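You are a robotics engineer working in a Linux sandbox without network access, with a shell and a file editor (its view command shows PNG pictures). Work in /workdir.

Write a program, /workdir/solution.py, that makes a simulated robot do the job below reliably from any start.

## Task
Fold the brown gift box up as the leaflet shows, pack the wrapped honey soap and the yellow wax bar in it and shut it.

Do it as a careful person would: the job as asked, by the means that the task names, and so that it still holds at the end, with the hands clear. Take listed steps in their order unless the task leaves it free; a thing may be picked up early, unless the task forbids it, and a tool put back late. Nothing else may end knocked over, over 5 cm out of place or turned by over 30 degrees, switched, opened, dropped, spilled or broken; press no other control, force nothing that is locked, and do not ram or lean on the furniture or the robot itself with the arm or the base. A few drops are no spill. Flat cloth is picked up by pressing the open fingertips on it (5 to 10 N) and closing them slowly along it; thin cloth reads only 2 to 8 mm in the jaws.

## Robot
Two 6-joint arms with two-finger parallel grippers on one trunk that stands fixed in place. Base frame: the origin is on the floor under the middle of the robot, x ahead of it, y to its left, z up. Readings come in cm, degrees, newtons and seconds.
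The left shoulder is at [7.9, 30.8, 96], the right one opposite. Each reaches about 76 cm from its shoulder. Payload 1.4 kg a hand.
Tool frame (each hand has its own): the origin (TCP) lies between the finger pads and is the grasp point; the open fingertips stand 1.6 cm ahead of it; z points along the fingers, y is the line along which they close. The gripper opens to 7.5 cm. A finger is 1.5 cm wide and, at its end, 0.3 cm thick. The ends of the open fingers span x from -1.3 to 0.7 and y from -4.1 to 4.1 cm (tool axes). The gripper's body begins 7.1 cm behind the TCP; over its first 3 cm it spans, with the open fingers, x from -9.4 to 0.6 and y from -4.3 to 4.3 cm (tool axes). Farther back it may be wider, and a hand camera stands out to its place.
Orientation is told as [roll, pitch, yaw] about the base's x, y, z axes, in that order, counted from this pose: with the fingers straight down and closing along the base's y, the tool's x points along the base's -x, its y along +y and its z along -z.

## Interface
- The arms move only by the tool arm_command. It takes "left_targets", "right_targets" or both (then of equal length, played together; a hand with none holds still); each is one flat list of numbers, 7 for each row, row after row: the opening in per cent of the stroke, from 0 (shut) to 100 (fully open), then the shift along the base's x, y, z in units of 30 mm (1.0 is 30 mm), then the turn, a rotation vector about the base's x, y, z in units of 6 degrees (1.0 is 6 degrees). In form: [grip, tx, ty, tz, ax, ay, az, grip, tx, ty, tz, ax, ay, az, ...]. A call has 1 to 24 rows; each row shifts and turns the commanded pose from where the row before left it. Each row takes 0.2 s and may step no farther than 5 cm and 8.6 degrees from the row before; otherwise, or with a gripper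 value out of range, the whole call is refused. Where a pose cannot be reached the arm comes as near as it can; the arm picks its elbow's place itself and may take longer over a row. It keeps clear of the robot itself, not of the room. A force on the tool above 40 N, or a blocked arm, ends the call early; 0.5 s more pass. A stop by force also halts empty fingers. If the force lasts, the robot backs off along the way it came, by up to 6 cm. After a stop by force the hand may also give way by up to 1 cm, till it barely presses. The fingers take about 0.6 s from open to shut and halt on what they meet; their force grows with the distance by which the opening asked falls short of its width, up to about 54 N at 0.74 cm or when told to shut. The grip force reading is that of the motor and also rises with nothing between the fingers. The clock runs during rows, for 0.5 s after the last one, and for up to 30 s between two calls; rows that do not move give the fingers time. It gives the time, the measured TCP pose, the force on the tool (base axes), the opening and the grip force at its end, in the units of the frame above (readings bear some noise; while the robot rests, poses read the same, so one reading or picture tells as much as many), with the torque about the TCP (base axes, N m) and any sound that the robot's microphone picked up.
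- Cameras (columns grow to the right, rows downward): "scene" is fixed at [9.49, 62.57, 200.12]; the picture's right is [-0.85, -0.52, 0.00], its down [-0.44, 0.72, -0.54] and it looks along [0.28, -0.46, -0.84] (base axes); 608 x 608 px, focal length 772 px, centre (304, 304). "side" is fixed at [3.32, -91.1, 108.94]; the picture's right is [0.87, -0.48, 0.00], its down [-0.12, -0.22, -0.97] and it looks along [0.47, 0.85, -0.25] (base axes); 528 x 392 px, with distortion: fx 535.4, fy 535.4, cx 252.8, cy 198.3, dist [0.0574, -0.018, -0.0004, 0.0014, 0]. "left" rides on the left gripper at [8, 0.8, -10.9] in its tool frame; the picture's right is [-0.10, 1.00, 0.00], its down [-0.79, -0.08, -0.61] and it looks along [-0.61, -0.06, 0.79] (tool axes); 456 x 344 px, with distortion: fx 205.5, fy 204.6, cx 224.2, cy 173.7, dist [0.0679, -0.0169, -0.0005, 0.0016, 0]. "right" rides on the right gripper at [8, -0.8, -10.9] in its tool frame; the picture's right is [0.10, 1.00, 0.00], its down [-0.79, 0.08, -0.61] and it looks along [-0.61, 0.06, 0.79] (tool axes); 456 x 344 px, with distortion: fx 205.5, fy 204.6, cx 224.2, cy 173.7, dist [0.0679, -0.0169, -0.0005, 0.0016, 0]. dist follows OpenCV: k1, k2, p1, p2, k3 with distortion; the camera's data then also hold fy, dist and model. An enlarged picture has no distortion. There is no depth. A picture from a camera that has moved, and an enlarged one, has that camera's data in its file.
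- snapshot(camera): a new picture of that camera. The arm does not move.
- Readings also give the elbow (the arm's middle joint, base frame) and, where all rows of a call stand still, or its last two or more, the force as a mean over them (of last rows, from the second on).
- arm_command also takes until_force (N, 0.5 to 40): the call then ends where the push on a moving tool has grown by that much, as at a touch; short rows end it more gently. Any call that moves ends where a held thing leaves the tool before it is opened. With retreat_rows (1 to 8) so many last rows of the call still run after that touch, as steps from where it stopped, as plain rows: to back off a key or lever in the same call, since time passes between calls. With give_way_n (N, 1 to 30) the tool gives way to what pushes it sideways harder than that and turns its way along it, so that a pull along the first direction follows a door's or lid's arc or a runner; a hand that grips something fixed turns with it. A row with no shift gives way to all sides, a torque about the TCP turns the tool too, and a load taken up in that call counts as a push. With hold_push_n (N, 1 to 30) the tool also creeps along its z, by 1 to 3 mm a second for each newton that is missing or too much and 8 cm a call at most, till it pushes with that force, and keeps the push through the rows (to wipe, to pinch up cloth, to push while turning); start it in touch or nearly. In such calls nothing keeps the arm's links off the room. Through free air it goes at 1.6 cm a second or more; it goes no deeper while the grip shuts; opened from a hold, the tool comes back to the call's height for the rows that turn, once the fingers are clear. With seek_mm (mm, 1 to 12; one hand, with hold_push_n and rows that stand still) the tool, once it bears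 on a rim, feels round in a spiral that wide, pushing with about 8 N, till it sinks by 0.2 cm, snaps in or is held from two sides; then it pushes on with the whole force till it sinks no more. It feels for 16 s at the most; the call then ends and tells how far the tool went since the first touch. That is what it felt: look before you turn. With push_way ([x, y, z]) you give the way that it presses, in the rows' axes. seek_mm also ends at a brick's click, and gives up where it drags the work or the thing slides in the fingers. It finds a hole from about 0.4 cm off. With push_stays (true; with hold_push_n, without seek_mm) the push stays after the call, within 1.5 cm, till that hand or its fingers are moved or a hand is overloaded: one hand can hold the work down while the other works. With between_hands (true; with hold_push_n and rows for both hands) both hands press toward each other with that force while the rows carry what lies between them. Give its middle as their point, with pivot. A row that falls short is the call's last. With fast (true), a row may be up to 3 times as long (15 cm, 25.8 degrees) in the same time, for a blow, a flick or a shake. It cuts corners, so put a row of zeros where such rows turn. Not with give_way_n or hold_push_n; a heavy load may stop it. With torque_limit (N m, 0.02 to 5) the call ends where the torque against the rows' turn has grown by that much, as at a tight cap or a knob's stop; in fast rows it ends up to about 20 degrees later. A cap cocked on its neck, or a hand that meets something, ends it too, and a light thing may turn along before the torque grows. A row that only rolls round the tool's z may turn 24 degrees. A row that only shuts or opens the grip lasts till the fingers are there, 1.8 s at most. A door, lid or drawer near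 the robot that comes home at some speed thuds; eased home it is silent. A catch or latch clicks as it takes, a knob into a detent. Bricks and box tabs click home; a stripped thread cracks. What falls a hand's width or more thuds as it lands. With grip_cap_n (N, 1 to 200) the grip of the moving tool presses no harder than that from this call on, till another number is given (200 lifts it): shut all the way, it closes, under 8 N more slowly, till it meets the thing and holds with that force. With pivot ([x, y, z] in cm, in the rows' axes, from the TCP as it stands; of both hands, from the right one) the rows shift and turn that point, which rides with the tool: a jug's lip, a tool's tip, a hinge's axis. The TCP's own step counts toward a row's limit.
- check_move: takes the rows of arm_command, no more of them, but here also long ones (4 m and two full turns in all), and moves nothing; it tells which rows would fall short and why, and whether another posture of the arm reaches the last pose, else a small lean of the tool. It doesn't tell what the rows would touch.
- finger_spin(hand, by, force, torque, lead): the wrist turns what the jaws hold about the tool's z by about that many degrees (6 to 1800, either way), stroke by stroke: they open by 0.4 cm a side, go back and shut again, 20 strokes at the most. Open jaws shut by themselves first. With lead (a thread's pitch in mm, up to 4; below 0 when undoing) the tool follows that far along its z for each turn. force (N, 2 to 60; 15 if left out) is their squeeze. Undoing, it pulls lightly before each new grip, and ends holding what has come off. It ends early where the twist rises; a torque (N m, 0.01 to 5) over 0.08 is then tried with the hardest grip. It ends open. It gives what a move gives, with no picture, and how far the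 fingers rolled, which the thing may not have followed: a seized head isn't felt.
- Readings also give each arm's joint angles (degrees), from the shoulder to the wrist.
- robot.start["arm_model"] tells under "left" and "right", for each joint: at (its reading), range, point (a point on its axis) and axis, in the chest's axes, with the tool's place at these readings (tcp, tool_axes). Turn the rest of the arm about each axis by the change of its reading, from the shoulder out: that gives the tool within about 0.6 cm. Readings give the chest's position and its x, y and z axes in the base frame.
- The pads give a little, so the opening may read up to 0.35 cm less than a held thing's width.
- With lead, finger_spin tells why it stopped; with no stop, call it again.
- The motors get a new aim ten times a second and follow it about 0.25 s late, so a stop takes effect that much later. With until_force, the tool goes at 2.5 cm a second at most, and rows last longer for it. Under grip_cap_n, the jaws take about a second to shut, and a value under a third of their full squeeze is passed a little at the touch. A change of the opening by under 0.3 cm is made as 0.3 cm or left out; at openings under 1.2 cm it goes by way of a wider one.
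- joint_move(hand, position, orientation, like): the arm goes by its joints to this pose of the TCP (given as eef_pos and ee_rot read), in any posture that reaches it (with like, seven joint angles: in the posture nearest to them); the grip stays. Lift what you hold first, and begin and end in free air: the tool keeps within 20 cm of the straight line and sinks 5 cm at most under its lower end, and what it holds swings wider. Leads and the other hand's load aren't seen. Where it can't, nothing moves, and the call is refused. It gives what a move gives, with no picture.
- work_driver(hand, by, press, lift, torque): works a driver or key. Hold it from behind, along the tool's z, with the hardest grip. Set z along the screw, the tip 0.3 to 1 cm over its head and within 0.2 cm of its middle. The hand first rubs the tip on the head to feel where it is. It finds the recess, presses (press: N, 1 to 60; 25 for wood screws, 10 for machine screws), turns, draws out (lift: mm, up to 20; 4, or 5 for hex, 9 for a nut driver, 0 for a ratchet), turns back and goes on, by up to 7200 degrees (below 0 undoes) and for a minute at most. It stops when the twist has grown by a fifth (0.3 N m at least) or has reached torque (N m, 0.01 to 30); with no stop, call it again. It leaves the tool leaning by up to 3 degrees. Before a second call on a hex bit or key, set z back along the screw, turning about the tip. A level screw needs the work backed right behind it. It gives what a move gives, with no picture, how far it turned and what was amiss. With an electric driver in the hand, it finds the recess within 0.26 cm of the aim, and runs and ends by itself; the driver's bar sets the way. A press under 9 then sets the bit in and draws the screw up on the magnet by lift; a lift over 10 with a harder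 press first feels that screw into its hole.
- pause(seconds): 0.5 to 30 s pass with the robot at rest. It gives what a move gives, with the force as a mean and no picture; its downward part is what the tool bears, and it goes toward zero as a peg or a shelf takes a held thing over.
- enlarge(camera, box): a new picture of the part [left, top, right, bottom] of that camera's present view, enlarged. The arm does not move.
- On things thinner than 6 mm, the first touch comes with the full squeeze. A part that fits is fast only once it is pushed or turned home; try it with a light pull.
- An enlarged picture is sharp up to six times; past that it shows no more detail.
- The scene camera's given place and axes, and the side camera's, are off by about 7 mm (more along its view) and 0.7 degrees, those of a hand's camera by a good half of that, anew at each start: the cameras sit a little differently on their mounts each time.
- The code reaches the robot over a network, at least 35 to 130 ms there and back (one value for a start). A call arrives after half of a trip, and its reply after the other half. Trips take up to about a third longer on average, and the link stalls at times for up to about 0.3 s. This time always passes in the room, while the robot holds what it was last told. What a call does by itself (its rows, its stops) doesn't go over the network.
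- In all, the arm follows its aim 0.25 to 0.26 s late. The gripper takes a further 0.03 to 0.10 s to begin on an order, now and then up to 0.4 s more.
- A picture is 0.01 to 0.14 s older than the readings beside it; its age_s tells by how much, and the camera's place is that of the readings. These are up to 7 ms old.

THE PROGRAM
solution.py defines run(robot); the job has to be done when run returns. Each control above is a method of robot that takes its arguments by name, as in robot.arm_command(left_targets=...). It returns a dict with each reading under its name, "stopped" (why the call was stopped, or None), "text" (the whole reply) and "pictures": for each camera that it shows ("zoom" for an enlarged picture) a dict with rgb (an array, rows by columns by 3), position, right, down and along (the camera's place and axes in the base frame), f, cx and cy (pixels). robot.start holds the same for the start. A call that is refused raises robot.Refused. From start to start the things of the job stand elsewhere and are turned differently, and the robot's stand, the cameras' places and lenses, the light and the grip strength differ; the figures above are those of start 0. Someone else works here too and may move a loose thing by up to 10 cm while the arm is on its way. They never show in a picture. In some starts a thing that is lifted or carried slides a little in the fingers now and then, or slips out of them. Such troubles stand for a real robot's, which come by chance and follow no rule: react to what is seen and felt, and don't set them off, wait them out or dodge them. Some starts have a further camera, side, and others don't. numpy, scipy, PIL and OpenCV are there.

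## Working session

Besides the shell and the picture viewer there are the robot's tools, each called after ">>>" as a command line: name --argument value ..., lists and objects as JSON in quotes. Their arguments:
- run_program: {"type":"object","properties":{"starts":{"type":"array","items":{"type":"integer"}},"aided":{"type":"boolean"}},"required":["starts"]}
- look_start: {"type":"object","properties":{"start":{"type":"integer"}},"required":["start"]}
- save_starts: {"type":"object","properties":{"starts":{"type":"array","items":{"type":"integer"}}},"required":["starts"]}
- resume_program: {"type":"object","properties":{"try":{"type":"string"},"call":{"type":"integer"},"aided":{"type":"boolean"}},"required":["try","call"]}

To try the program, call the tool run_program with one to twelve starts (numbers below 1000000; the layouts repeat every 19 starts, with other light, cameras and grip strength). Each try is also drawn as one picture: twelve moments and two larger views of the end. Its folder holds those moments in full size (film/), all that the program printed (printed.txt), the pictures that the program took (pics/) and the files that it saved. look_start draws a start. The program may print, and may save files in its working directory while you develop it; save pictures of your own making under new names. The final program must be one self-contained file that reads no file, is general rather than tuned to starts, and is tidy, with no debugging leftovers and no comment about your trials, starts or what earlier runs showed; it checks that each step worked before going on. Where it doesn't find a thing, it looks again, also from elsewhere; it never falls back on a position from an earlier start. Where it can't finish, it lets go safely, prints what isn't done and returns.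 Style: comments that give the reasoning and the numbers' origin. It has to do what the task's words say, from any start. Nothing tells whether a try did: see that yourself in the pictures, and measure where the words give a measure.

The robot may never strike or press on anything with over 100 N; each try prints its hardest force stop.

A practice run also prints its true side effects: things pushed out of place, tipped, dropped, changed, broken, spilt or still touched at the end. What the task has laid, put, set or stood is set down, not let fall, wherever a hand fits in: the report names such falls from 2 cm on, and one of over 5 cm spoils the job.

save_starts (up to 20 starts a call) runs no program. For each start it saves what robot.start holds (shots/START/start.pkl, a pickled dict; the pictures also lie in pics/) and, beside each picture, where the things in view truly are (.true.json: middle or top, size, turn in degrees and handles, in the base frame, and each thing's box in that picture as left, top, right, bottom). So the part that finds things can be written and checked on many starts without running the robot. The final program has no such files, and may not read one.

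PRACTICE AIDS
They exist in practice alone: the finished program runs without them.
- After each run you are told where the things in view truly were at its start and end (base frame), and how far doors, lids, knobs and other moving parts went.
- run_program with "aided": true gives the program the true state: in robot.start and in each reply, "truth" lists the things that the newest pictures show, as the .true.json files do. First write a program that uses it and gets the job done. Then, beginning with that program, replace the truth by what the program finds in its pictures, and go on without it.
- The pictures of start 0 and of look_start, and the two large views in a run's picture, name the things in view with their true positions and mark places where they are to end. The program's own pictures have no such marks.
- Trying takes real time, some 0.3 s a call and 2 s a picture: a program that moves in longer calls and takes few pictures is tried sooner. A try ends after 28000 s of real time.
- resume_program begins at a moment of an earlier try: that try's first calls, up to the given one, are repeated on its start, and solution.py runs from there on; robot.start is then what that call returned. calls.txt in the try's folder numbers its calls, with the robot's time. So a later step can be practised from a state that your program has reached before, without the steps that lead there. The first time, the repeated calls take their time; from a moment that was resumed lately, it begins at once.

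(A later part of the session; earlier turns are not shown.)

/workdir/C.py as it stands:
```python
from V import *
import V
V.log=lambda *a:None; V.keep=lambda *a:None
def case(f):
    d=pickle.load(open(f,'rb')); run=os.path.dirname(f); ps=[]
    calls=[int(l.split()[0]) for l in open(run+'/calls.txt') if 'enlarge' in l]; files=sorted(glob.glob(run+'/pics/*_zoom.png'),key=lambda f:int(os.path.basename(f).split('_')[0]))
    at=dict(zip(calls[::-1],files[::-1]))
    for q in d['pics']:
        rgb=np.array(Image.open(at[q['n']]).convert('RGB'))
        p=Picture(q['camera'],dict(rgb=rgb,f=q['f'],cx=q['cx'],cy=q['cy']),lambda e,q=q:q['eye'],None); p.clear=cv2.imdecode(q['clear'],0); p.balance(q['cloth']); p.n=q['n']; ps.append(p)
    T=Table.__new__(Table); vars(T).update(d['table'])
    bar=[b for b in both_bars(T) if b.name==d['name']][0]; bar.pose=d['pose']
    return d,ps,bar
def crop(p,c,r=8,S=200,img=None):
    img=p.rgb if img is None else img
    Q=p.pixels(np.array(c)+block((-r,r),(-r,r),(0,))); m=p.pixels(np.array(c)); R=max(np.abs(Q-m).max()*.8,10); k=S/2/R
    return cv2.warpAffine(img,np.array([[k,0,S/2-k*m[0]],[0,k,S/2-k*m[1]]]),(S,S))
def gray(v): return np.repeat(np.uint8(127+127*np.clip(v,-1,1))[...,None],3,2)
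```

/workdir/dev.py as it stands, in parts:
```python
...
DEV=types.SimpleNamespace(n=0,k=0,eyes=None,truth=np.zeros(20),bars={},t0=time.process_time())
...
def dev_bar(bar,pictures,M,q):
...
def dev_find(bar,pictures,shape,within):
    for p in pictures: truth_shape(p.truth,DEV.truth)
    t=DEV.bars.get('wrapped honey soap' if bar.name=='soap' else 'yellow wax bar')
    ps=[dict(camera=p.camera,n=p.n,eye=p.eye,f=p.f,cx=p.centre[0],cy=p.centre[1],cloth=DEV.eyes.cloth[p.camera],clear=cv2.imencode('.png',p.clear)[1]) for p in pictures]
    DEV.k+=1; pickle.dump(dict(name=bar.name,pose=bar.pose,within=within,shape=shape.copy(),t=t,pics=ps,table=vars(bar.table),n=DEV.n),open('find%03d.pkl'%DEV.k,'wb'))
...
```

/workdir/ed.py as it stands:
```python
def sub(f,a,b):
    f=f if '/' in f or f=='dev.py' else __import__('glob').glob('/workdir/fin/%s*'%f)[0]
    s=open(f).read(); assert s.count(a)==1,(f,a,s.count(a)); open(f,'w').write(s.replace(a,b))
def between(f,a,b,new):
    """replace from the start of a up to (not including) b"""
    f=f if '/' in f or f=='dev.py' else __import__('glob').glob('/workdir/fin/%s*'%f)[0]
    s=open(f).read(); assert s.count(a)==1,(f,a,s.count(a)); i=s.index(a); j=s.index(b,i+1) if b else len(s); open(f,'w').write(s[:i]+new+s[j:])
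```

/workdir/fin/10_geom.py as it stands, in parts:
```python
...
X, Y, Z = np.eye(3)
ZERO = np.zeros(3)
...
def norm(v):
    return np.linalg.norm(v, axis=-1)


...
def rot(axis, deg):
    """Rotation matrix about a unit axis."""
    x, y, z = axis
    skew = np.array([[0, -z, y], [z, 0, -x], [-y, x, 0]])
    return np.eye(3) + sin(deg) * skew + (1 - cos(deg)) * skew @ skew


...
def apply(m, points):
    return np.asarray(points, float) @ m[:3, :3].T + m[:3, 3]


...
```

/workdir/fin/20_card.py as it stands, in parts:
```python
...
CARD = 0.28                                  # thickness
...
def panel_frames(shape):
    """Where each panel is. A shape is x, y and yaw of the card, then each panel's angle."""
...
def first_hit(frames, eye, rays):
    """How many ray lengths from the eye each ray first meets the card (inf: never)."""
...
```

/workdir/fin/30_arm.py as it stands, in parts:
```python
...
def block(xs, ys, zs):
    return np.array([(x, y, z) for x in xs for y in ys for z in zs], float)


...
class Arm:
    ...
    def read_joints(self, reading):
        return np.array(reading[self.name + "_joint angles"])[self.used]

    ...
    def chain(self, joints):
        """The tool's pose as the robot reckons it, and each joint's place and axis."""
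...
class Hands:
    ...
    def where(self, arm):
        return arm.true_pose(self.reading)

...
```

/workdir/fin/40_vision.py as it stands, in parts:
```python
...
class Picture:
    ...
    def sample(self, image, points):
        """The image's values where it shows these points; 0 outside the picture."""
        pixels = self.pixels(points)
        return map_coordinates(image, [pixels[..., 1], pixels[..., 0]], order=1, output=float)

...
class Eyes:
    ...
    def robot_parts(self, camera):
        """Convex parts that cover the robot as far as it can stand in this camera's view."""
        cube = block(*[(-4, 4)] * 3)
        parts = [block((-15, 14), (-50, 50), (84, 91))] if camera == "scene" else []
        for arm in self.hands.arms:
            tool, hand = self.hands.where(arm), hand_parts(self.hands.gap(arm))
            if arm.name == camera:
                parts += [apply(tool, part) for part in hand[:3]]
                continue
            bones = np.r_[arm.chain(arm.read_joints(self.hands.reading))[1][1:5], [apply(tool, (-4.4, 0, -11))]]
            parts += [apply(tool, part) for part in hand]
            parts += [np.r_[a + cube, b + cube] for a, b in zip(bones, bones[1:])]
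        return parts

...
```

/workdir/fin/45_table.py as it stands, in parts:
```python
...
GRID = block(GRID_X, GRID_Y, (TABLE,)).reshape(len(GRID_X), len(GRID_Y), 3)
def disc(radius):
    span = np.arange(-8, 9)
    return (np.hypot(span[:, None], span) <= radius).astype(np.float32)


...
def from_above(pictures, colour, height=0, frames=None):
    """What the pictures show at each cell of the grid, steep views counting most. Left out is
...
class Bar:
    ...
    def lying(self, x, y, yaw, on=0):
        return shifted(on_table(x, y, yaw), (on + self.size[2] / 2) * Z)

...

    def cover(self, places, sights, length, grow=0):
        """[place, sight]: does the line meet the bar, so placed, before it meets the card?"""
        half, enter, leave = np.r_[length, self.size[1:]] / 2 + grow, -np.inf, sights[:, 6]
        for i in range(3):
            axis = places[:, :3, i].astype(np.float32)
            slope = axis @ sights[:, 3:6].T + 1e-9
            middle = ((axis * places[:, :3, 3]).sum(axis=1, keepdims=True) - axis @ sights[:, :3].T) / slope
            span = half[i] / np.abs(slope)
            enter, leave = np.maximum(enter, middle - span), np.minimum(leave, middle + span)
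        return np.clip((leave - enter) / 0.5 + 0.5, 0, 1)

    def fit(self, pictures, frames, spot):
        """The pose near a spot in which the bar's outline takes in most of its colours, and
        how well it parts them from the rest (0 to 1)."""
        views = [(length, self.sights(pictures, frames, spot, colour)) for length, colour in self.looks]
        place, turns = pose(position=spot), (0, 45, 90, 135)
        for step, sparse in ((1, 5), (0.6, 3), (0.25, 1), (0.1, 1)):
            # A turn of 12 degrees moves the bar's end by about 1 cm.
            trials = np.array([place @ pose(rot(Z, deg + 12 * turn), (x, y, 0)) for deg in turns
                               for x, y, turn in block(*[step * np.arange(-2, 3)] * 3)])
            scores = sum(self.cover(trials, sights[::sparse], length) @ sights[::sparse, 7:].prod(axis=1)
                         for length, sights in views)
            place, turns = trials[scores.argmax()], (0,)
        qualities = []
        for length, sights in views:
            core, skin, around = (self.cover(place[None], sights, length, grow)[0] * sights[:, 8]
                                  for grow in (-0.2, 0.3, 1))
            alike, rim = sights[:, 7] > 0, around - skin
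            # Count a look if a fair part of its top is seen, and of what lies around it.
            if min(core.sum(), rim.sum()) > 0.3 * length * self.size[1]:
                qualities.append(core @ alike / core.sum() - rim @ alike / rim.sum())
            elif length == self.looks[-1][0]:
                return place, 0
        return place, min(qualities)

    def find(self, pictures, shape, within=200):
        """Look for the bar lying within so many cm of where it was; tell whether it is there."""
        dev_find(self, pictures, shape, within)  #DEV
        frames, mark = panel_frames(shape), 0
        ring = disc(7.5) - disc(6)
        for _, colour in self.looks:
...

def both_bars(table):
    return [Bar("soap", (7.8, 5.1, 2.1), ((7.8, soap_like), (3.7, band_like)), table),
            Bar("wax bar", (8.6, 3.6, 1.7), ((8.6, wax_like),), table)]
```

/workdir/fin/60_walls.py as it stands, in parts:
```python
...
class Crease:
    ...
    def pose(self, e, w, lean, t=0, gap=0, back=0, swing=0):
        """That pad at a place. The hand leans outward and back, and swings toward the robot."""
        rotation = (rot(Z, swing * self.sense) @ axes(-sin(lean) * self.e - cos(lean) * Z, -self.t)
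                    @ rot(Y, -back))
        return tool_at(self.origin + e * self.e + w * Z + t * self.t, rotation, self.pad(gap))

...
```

View /workdir/pics/sheet.png

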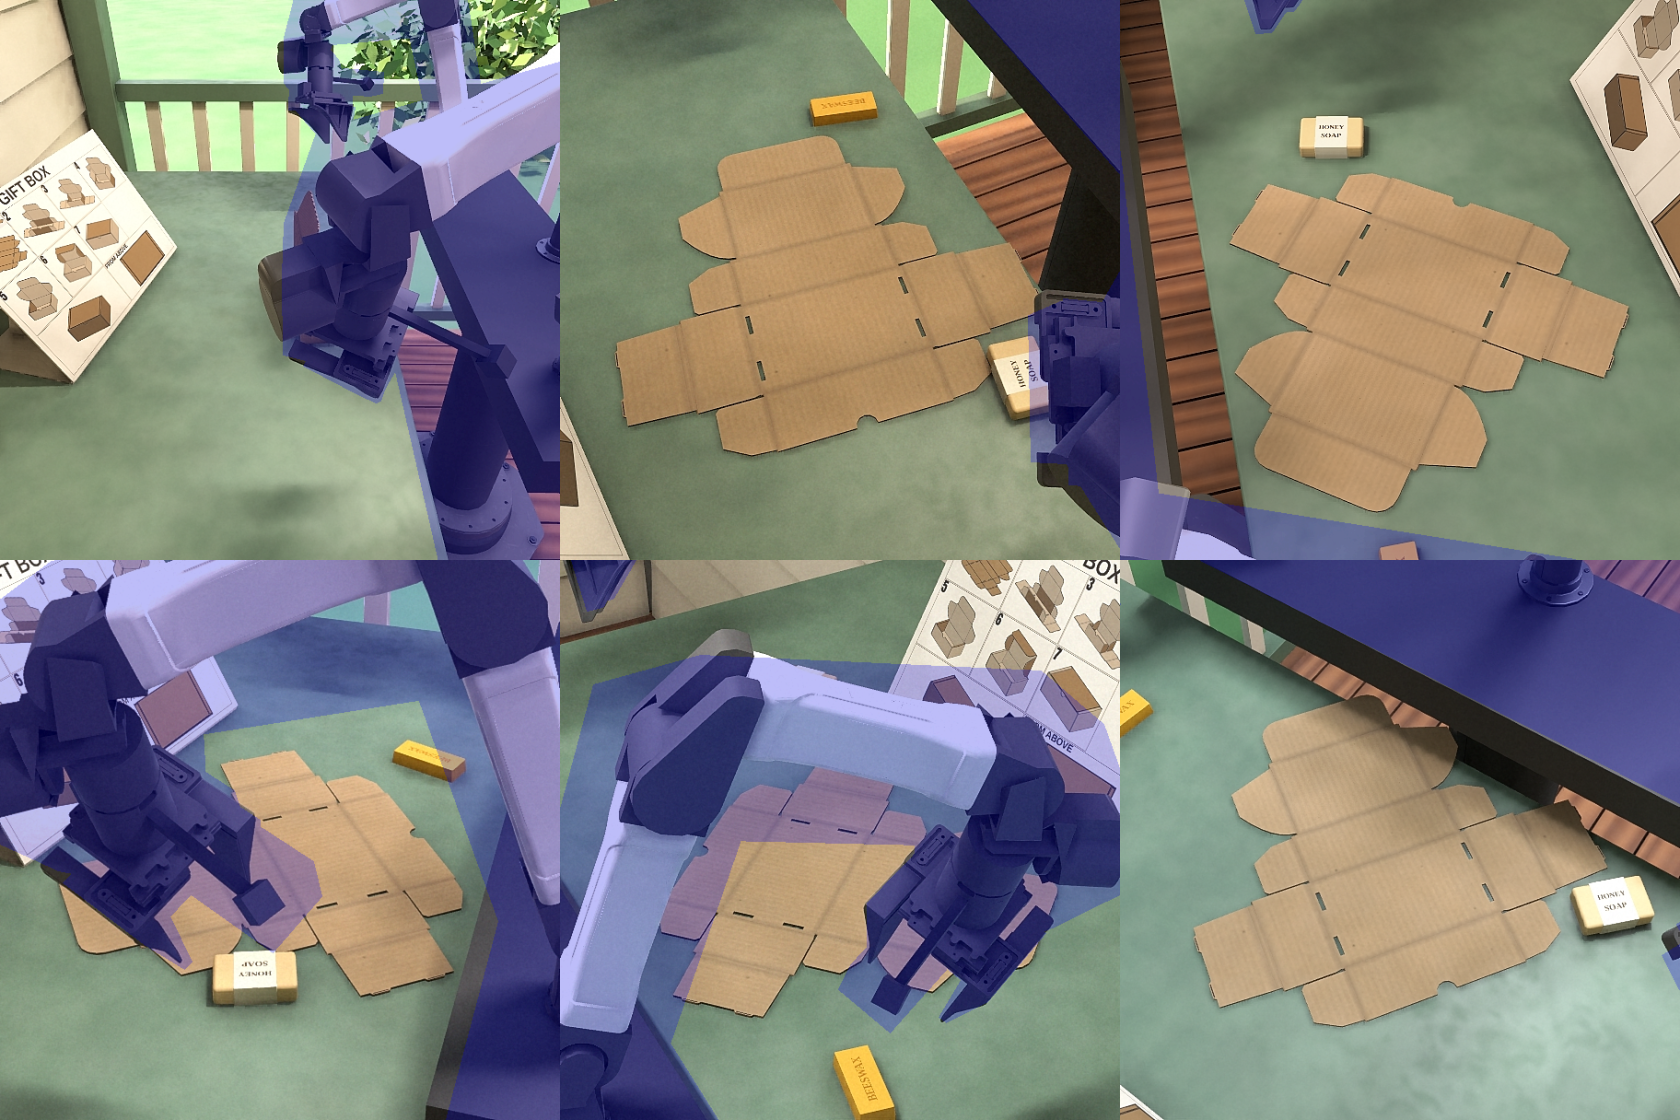

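```bash
cd /workdir; python3 - <<'E'
from ed import *
sub('40','''            bones = np.r_[arm.chain(arm.read_joints(self.hands.reading))[1][1:5], [apply(tool, (-4.4, 0, -11))]]
''','''            # From the shoulder to the hand, by way of the motor that sticks out at the wrist.
            _, points, directions = arm.chain(arm.read_joints(self.hands.reading))
            bones = np.r_[points[1:5], [points[4] + s * directions[4] for s in (-4, 4, 0)],
                          [apply(tool, (-4.4, 0, -11))]]
''')
between('45','    def cover(self, places, sights, length, grow=0):','def both_bars(table):','''    def cover(self, places, sights, length, grow=0):
        """[place, sight]: does the line meet that length of the bar before it meets the card?
        The sides count half, for they may lie in deep shade."""
        half, faces = self.size / 2 + grow, []
        for i in range(3):
            axis = places[:, :3, i].astype(np.float32)
            slope = axis @ sights[:, 3:6].T + 1e-9
            middle = ((axis * places[:, :3, 3]).sum(axis=1, keepdims=True) - axis @ sights[:, :3].T) / slope
            span = half[i] / np.abs(slope)
            faces.append((middle - span, middle + span, middle, slope))
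        enter, leave, middle, slope = zip(*faces)
        met = np.max(enter, axis=0)
        inside = np.minimum(np.minimum(np.min(leave, axis=0), sights[:, 6]) - met,
                            length / 2 + grow - np.abs((met - middle[0]) * slope[0]) + 9 * (length == self.size[0]))
        return np.clip(inside / 0.5 + 0.5, 0, 1) * np.where(met == enter[2], 1, 0.5)

    def fit(self, pictures, frames, guess, known):
        """The pose near a guess in which the bar's outline takes in most of its colours, and how
        well it parts them from the rest (0 to 1). A known pose is kept unless they speak against it."""
        views = [(length, self.sights(pictures, frames, guess[:3, 3], colour)) for length, colour in self.looks]
        offset, turns = ZERO, (0,) if known else (0, 45, 90, 135)
        for step, sparse in ((1, 5), (0.6, 3), (0.25, 1), (0.1, 1)):
            # A turn of 12 degrees moves the bar's end by about 1 cm.
            grid = block(*[step * np.arange(-2, 3)] * 3) * (1, 1, 12)
            offsets = offset + np.concatenate([grid + deg * Z for deg in turns])
            trials = np.array([guess @ pose(rot(Z, deg), (x, y, 0)) for x, y, deg in offsets])
            scores = sum(self.cover(trials, sights[::sparse], length) @ sights[::sparse, 7:].prod(axis=1)
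                         for length, sights in views)
            best = np.argmax(sparse * scores - known * offsets ** 2 @ (1, 4, 0.05))
            place, offset, turns = trials[best], offsets[best], (0,)
        qualities = []
        for length, sights in views:
            core, skin, around = (self.cover(place[None], sights, length, grow)[0] for grow in (-0.2, 0.3, 1))
            core, rim = core * sights[:, 8], (around > 0.4) * (skin == 0) * sights[:, 8]
            # A look counts if a fair part of it is seen, and of what lies around it.
            if min(core.sum(), rim.sum()) > 0.3 * length * self.size[1]:
                qualities.append((core / core.sum() - rim / rim.sum()) @ (sights[:, 7] > 0))
            elif length == self.looks[-1][0]:
                return place, 0
        return place, min(qualities)

    def guesses(self, pictures, frames, within):
        """Where the bar was; then spots where its colours stand out from their surroundings."""
        if self.pose is not None:
            yield self.pose
        mark, ring = 0, disc(7.5) - disc(6)
        for _, colour in self.looks:
            chart = from_above(pictures, colour, self.size[2] / 2, frames if colour is soap_like else None)
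            mark = (mark + cv2.filter2D(chart, -1, disc(1.5) / disc(1.5).sum())
                    - 2 * cv2.filter2D(np.maximum(chart, 0), -1, ring / ring.sum()))
        mark[(self.table.edge < 4) | (self.table.free < 2) | (GRID[..., 0] > 80)] = -9
        if self.pose is not None:
            mark[norm(GRID - self.pose[:3, 3]) > within] = -9
        for _ in range(5):
            spot = GRID[np.unravel_index(mark.argmax(), mark.shape)]
            mark[norm(GRID - spot) < 4] = -9
            yield self.lying(*spot[:2], 0, CARD * np.isfinite(first_hit(frames[:1], spot + Z, -Z[None]))[0])

    def find(self, pictures, shape, within=200):
        """Look for the bar lying within so many cm of where it was; tell whether it is there."""
        dev_find(self, pictures, shape, within)  #DEV
        frames, best, needed = panel_frames(shape), None, 0.6
        for guess in self.guesses(pictures, frames, within):
            # The three pictures that show the spot best: unhidden, and large.
            spot, known = guess[:3, 3], guess is self.pose
            shown = {p: p.sample(p.clear, spot + block((-3, 0, 3), (-3, 0, 3), (0,))).mean() for p in pictures}
            near = sorted((p for p in pictures if shown[p] > 0.3),
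                          key=lambda p: (shown[p] < 0.7, norm(p.eye[:3, 3] - spot) / p.f))[:3]
            if near and needed < 0.8:
                fitted, quality = self.fit(near, frames, guess, known)
                dev_bar(self, near, fitted, quality)  #DEV
                if quality + 0.1 * known > needed:
                    best, needed = fitted, quality + 0.1 * known
        if best is not None:
            self.pose = best
        return best is not None


''')
E
OMP_NUM_THREADS=1 python3 d5.py
```

```text
085_start214/find124.pkl wax  1 MISS 0.00r 0.00r 0.00r 0.00r in
085_start214/find126.pkl wax  1 OFF [-0.12  0.01] 13 q0.98 s in
085_start214/find130.pkl wax  1 OFF [3.01 0.35] -3 q0.63 r in
085_start214/find135.pkl wax  1 OFF [2.64 0.53] 0 q0.69 r in
085_start214/find153.pkl soap 3 OFF [0.14 0.32] -6 q0.90 rsl in
092_start302/find038.pkl wax  1 MISS 0.00l* 0.00l* 0.44l 0.00l 0.35l 
092_start302/find044.pkl wax  1 MISS 0.00s 0.00s 0.00s 
092_start302/find047.pkl wax  2 MISS 0.13l 0.39ls 0.00s 0.36sl 0.31l 
092_start302/find057.pkl wax  1 MISS 0.00r 
092_start302/find059.pkl wax  1 MISS 0.00s 
092_start302/find145.pkl wax  1 OFF [2.75 2.35] -22 q0.78 r in
092_start302/find150.pkl wax  1 MISS 0.00l 0.00l 0.00l in
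092_start302/find156.pkl wax  1 MISS 0.00s 0.00s 0.00s in
092_start302/find170.pkl soap 1 MISS 0.00l* 0.00l 0.00l 0.00l 0.00l in
092_start302/find176.pkl soap 1 MISS 0.50s 0.37s 0.20s 0.36s -0.01s in
092_start302/find179.pkl wax  3 MISS -0.10slr -0.12lrs -0.05lrs -0.10slr 0.00slr 0.00slr in
092_start302/find187.pkl soap 1 MISS 0.00l in
092_start302/find189.pkl soap 1 OFF [15.5 -5.2] 1 q0.94 s in
092_start302/find192.pkl wax  3 MISS 0.00srl 0.00srl* 0.00slr 0.00slr* 0.00srl 0.00lsr in
092_start302/find202.pkl soap 1 MISS 0.00r 0.00r 0.00r in
092_start302/find205.pkl soap 1 OFF [ 10.65 -10.75] 52 q0.75 s in
092_start302/find217.pkl soap 1 OFF [ 0.2 -0.4] -9 q0.84 l in
092_start302/find221.pkl soap 1 MISS 0.32s 0.23s 0.28s 0.16s 0.21s 0.35s in
092_start302/find224.pkl soap 1 MISS 0.00r 0.00r in
092_start302/find226.pkl soap 1 MISS 0.14s 0.58s 0.43s 0.16s 0.36s 0.31s in
092_start316/find105.pkl wax  1 OFF [-1.6 -0.3] -1 q0.99 r 
092_start316/find107.pkl wax  1 OFF [-1.8 -0.3] -1 q0.90 r 
right low [('0.00', '092_start302/find038', 'wax ', 'l'), ('0.00', '092_start302/find038', 'wax ', 'l'), ('0.00', '092_start302/find170', 'soap', 'l'), ('0.00', '092_start302/find192', 'wax ', 'slr'), ('0.00', '092_start302/find192', 'wax ', 'srl'), ('0.55', '092_start302/find160', 'wax ', 'l'), ('0.70', '089_start311/find135', 'wax ', 'r'), ('0.71', '089_start311/find135', 'wax ', 'r'), ('0.71', '089_start311/find135', 'wax ', 'r'), ('0.75', '092_start302/find160', 'wax ', 'l')]
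wrong high [('0.94', '092_start302/find189', 'soap', 's'), ('0.78', '092_start302/find145', 'wax ', 'r'), ('0.75', '092_start302/find205', 'soap', 's'), ('0.69', '085_start214/find135', 'wax ', 'r'), ('0.68', '085_start214/find135', 'wax ', 'r'), ('0.64', '085_start214/find135', 'wax ', 'r'), ('0.63', '085_start214/find130', 'wax ', 'r'), ('0.60', '085_start214/find130', 'wax ', 'r'), ('0.58', '092_start302/find226', 'soap', 's'), ('0.54', '085_start214/find130', 'wax ', 'r')]
right q [0.7  0.89 0.99]
('soap', False) 108 [0.32 0.54 0.8  1.4 ]
('wax ', False) 122 [0.42 0.62 1.   1.6 ]
('soap', True) 60 [0.14 0.32 0.94 3.23]
('wax ', True) 37 [0.15 0.47 0.67 2.58]
344 41.169071435928345
```

```bash
cd /workdir; cat fin/60_walls.py
```

```text
# ======================================================================================
# The front and back walls. A crease springs back to about 0.6 of the angle at which it
# was held for some 20 s, so every panel that is to stand by itself is folded well over.
# ======================================================================================

class Crease:
    """A frame on the table at a crease: e points out over the flap, w up, and t along the
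    crease, away from the robot. The fingers close across the crease."""

    def __init__(self, box, origin, out):
        self.origin, self.e = apply(box, (*origin, 0)), box[:3, :3] @ (*out, 0)
        along = np.cross(Z, self.e)
        self.t = along * np.sign(along[0])
        self.sense = np.sign(np.cross(self.t, self.e)[2])

    def pad(self, gap):
        """The end of the outer finger's pad; with a negative gap, of the inner finger's."""
        return TIP + self.sense * gap / 2 * Y

    def pose(self, e, w, lean, t=0, gap=0, back=0, swing=0):
        """That pad at a place. The hand leans outward and back, and swings toward the robot."""
        rotation = (rot(Z, swing * self.sense) @ axes(-sin(lean) * self.e - cos(lean) * Z, -self.t)
                    @ rot(Y, -back))
        return tool_at(self.origin + e * self.e + w * Z + t * self.t, rotation, self.pad(gap))

    def arc(self, angle, radius, lean, t=0):
        return self.pose(*polar((0, CARD / 2), angle, radius), lean, t)

    def inward(self, angle):
        """The way in which a flap at this angle is pushed to fold it further."""
        return cos(angle) * Z - sin(angle) * self.e

    def pushing(self, angle, radius, lean, moment, t=0):
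        """The fingertip on a flap's outer face, bearing a moment (N cm) of its crease."""
        inward, force = self.inward(angle), moment / radius
        # The fingers give 0.03 cm per N, and a leaning finger touches with its flank.
        clear = CARD / 2 + 0.3 * abs(cos(angle - 90 + lean)) - 0.03 * force
        return To(shifted(self.arc(angle, radius, lean, t), -clear * inward), 0, force * inward, TIP)


def back_crease(job):
    return Crease(job.eyes.box, (0, WALL), (0, 1))


def front_crease(job):
    return Crease(job.eyes.box, (0, -WALL), (0, -1))


def lid_and_front_arms(job):
    """While the lid points to one side: the arm on that side, and the other."""
    return job.hands.arms[::1 if job.eyes.box[1, 1] > 0 else -1]


def hold_down(hands, arm, at_height, force):
    """Set the shut fingertip on the card, slowly enough not to strike it, and press."""
    hands.travel(arm, To(at_height(8), 0, ZERO, TIP), at_height(1.2), step=2.5)
    hands.move(arm, at_height(CARD + 0.1), To(force=-6 * Z), step=0.4)
    hands.move(arm, To(force=-force * Z))


def let_go(hands, arm):
    """Ease off where the fingers are, which may be a little off where they were aimed."""
    arm.bias = np.zeros(6)
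    hands.move(arm, To(hands.where(arm), force=arm.aim.force * (0, 0, 0.5)), To(force=ZERO))


def hold_and_ease_off(hands, arm, crease, moment, t=0):
    """Keep a wall folded over till its crease has set, then follow it as it springs back."""
    hands.wait(25)
    arm.bias = np.zeros(6)
    hands.move(arm, *[crease.pushing(angle, 5, 52, moment * max(0, angle - 81) / 59, t)
                      for angle in np.linspace(140, 63, 6)], step=0.8)


def bend_tuck(job, tilt):
    """Flat card offers no hold from below. So one finger presses on the lid while the other
    squeezes the tuck's edge, and the hand tilts; that leaves room for a finger under it."""
    hands, arm = job.hands, lid_and_front_arms(job)[0]
    crease = Crease(job.eyes.box, (0, TUCK), (0, 1))

    def at(w, lean, gap=OPEN):
        return crease.pose(TUCK_END - TUCK + 0.4 - OPEN, w, lean, gap=-gap)

    # A lean of 3 degrees sets the outer finger on the cloth, one card lower than the inner.
    hands.travel(arm, To(at(7, 3), OPEN, ZERO, crease.pad(-OPEN)), at(1, 3), step=2.5)
    hands.settle(arm)
    hands.move(arm, at(CARD, 3), To(force=-6 * Z), step=0.4)
    hands.move(arm, To(force=-18 * Z))
    hands.move(arm, *[To(gap=gap) for gap in (7.1, 6.7, 6.3, 5.5, 0, 0, 0)], grip_cap_n=14)
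    gap = hands.gap(arm)
    log("tuck gap", gap)  #DEV
    hands.move(arm, To(at(CARD, -tilt, gap + 0.4), point=crease.pad(-gap)), turn=4)
    hands.move(arm, To(gap=OPEN, force=-6 * Z), To(force=ZERO), To(), grip_cap_n=200)
    hands.move(arm, at(1, -tilt), at(6, -tilt), step=2)
    hands.travel(arm, crease.pose(13, 9, 35))
    job.eyes.look(folds={"tuck": (0, 40)})


def fold_back_wall(job):
    """Lift back wall, lid and tuck as one, and fold the wall over while the floor is held."""
    hands, eyes = job.hands, job.eyes
    if eyes.angle("back") < 10:
        place_blank(job, job.first_place, leeway=2)
    arm, holder = lid_and_front_arms(job)
    for tilt in (22, 30, 30, 30, 30):
        if eyes.angle("tuck") + eyes.angle("lid") + 4 * eyes.angle("back") < 12:
            bend_tuck(job, tilt)
    crease, length = back_crease(job), TUCK_END - WALL
    # A leaning finger that presses much harder than this digs into the card.
    hold_down(hands, holder, lambda w: crease.pose(-9.2, w, -54), 14)
    # The finger hovers: sliding on the cloth, it would stick and jump.
    hands.travel(arm, To(crease.pose(length + 1.2, 5, 45), 0, ZERO, TIP), crease.pose(length + 1.2, 1.3, 45))
    hands.move(arm, crease.pose(length + 1.2, 0.5, 45), step=0.4)
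    hands.settle(arm, 2)
    hands.move(arm, crease.pose(length - 0.3, 0.5, 45),
               To(crease.pose(length - 1.3, 0.65, 45), force=-1.5 * crease.e), step=0.4)
    hands.move(arm, *[To(crease.arc(angle, radius, lean), force=1.3 * crease.inward(angle))
                      for angle, radius, lean in ((8, 20.5, 55), (20, 19.8, 62), (35, 19.5, 62),
                                                  (50, 19.5, 62), (65, 19.5, 62), (80, 19, 62))], step=1.2)
    eyes.expect_angles({"back": 70, "lid": 12})
    if eyes.glance(folds={"back": (0, 100)}) and eyes.angle("back") < 50:
        raise Trouble("the finger did not get under the lid")
    # Down to the wall itself, so that only its own crease bends.
    hands.move(arm, *[crease.pushing(78, radius, 62, 22) for radius in (15, 10, 7, 5)], step=1)
    hands.push_along(arm, [crease.pushing(angle, 5, lean, moment) for angle, lean, moment in (
        (85, 60, 22), (95, 60, 22), (107, 55, 22), (118, 50, 22), (128, 45, 22), (135, 40, 22),
        (139, 40, 26), (142, 40, 32), (144, 40, 37), (145, 40, 39))])
    peek(job, "b140")  #DEV
    hold_and_ease_off(hands, arm, crease, 22)
    hands.move(arm, To(crease.pose(9, 9, 50), force=ZERO), crease.pose(16, 12, 40))
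    let_go(hands, holder)
    hands.move(holder, crease.pose(-10.4, 3, -54), crease.pose(-20, 8, -45))
    park(hands, arm, holder)
    eyes.expect_angles({"back": 82, "lid": 0})
    eyes.look(folds={"back": (0, 110)})


def fold_front_wall(job):
    """Tip the box back by its lid, put a finger under the front wall, and fold that over."""
    hands, eyes = job.hands, job.eyes
    holder, arm = lid_and_front_arms(job)
    back, front, t = back_crease(job), front_crease(job), -1.8
    # The spot on the tuck's inner face, 2 cm under its edge.
    spot = apply(panel_frames(eyes.shape)[INDEX["tuck"]], (0, TUCK_END - 2, CARD + 0.15)) - back.origin
    angle, radius = np.degrees(np.arctan2(spot[2], spot @ back.e)), norm(spot)
    # The crease gives way down to about 75 degrees before the floor leaves the table.
    tipping = 13 + max(0, eyes.angle("back") - 75)
    e, w = polar((0, 0), angle + 12, radius)
    hands.travel(holder, To(back.pose(e + 12, 26, 25), 0, ZERO, TIP), back.pose(e, 26, 20), back.pose(e, w, 20))
    hands.move(holder, back.arc(angle, radius, 20), back.arc(angle - tipping, radius, 20), step=0.5)
    hands.travel(arm, To(front.pose(10, 6, 50, t), 0, ZERO, TIP))
    eyes.expect_angles({"floor": 8, "back": 70})
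    if eyes.glance(folds={"floor": (0, 25), "back": (45, 95)}) and eyes.angle("floor") < 4.5:
        raise Trouble("the box did not tip")
    front = front_crease(job)
    hands.move(arm, front.pose(8.5, 3, 50, t), front.pose(8, 0.9, 50, t), step=1.5)
    hands.move(arm, front.pose(5, 0.9, 50, t), step=0.6)
    hands.move(holder, back.arc(angle + 2, radius, 20), step=0.6)
    hands.move(holder, back.pose(-2, 17, 15, 2.2))
    # The two fingers keep 4 cm apart along the crease, to pass each other.
    back = back_crease(job)
    hold_down(hands, holder, lambda w: back.pose(0.3 * w - 4.8, w, 18, 2.2), 20)
    hands.push_along(arm, [front.pushing(angle, 5, 52, moment, t) for angle, moment in (
        (20, 24), (35, 18), (50, 18), (65, 18), (80, 18), (95, 18), (110, 18), (125, 18), (132, 18),
        (136, 19), (139, 20), (141, 24))])
    peek(job, "f140")  #DEV
    hold_and_ease_off(hands, arm, front, 17, t)
    hands.move(arm, To(front.pose(7, 8, 45), force=ZERO))
    let_go(hands, holder)
    hands.move(holder, back.pose(-4, 8, 15, 2.2), back.pose(-6, 14, 10))
    park(hands, arm)
    eyes.expect_angles({"floor": 0, "front": 82})
    eyes.look(folds={"front": (0, 110), "back": (45, 110)})


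def slide_box(job, arm, grasp):
    """With the front wall in the jaws, slide the box to its second place."""
    way = route(job.table, job.eyes.box, job.place, BASE_RIM)[0]
    job.hands.move(arm, *[shifted(m @ grasp, 0.3 * Z) for m in way], step=1.5, turn=5)
    job.hands.settle(arm, 2)
    job.eyes.expect(job.place)


def pinch(hands, arm, force):
    """Shut the jaws on one layer of card."""
    if not 0.05 < hands.grip(arm, 0, force) < 0.6:
        raise Trouble("the fingers missed the card")


def turn_box(job):
    """Only the hand on the lid's side has enough turn left in its wrist for this."""
    hands, eyes, arm = job.hands, job.eyes, lid_and_front_arms(job)[0]
    if abs(wrap(yaw_of(eyes.box) - yaw_of(job.place))) < 25:
        return put_back(job)
    over = front_crease(job).pose(3.5 * cos(eyes.angle("front")), 3.5, 0, 3)
    hands.travel(arm, To(shifted(over, 6.5 * Z), 4, ZERO, TIP), over, step=1.5)
    pinch(hands, arm, 20)
    slide_box(job, arm, inverse(eyes.box) @ over)
    hands.grip(arm, 4)
    hands.travel(arm, shifted(arm.aim.pose, 9 * Z))
    park(hands, arm)
    eyes.look(moved=2, folds={"front": (55, 110), "back": (45, 110)})
```

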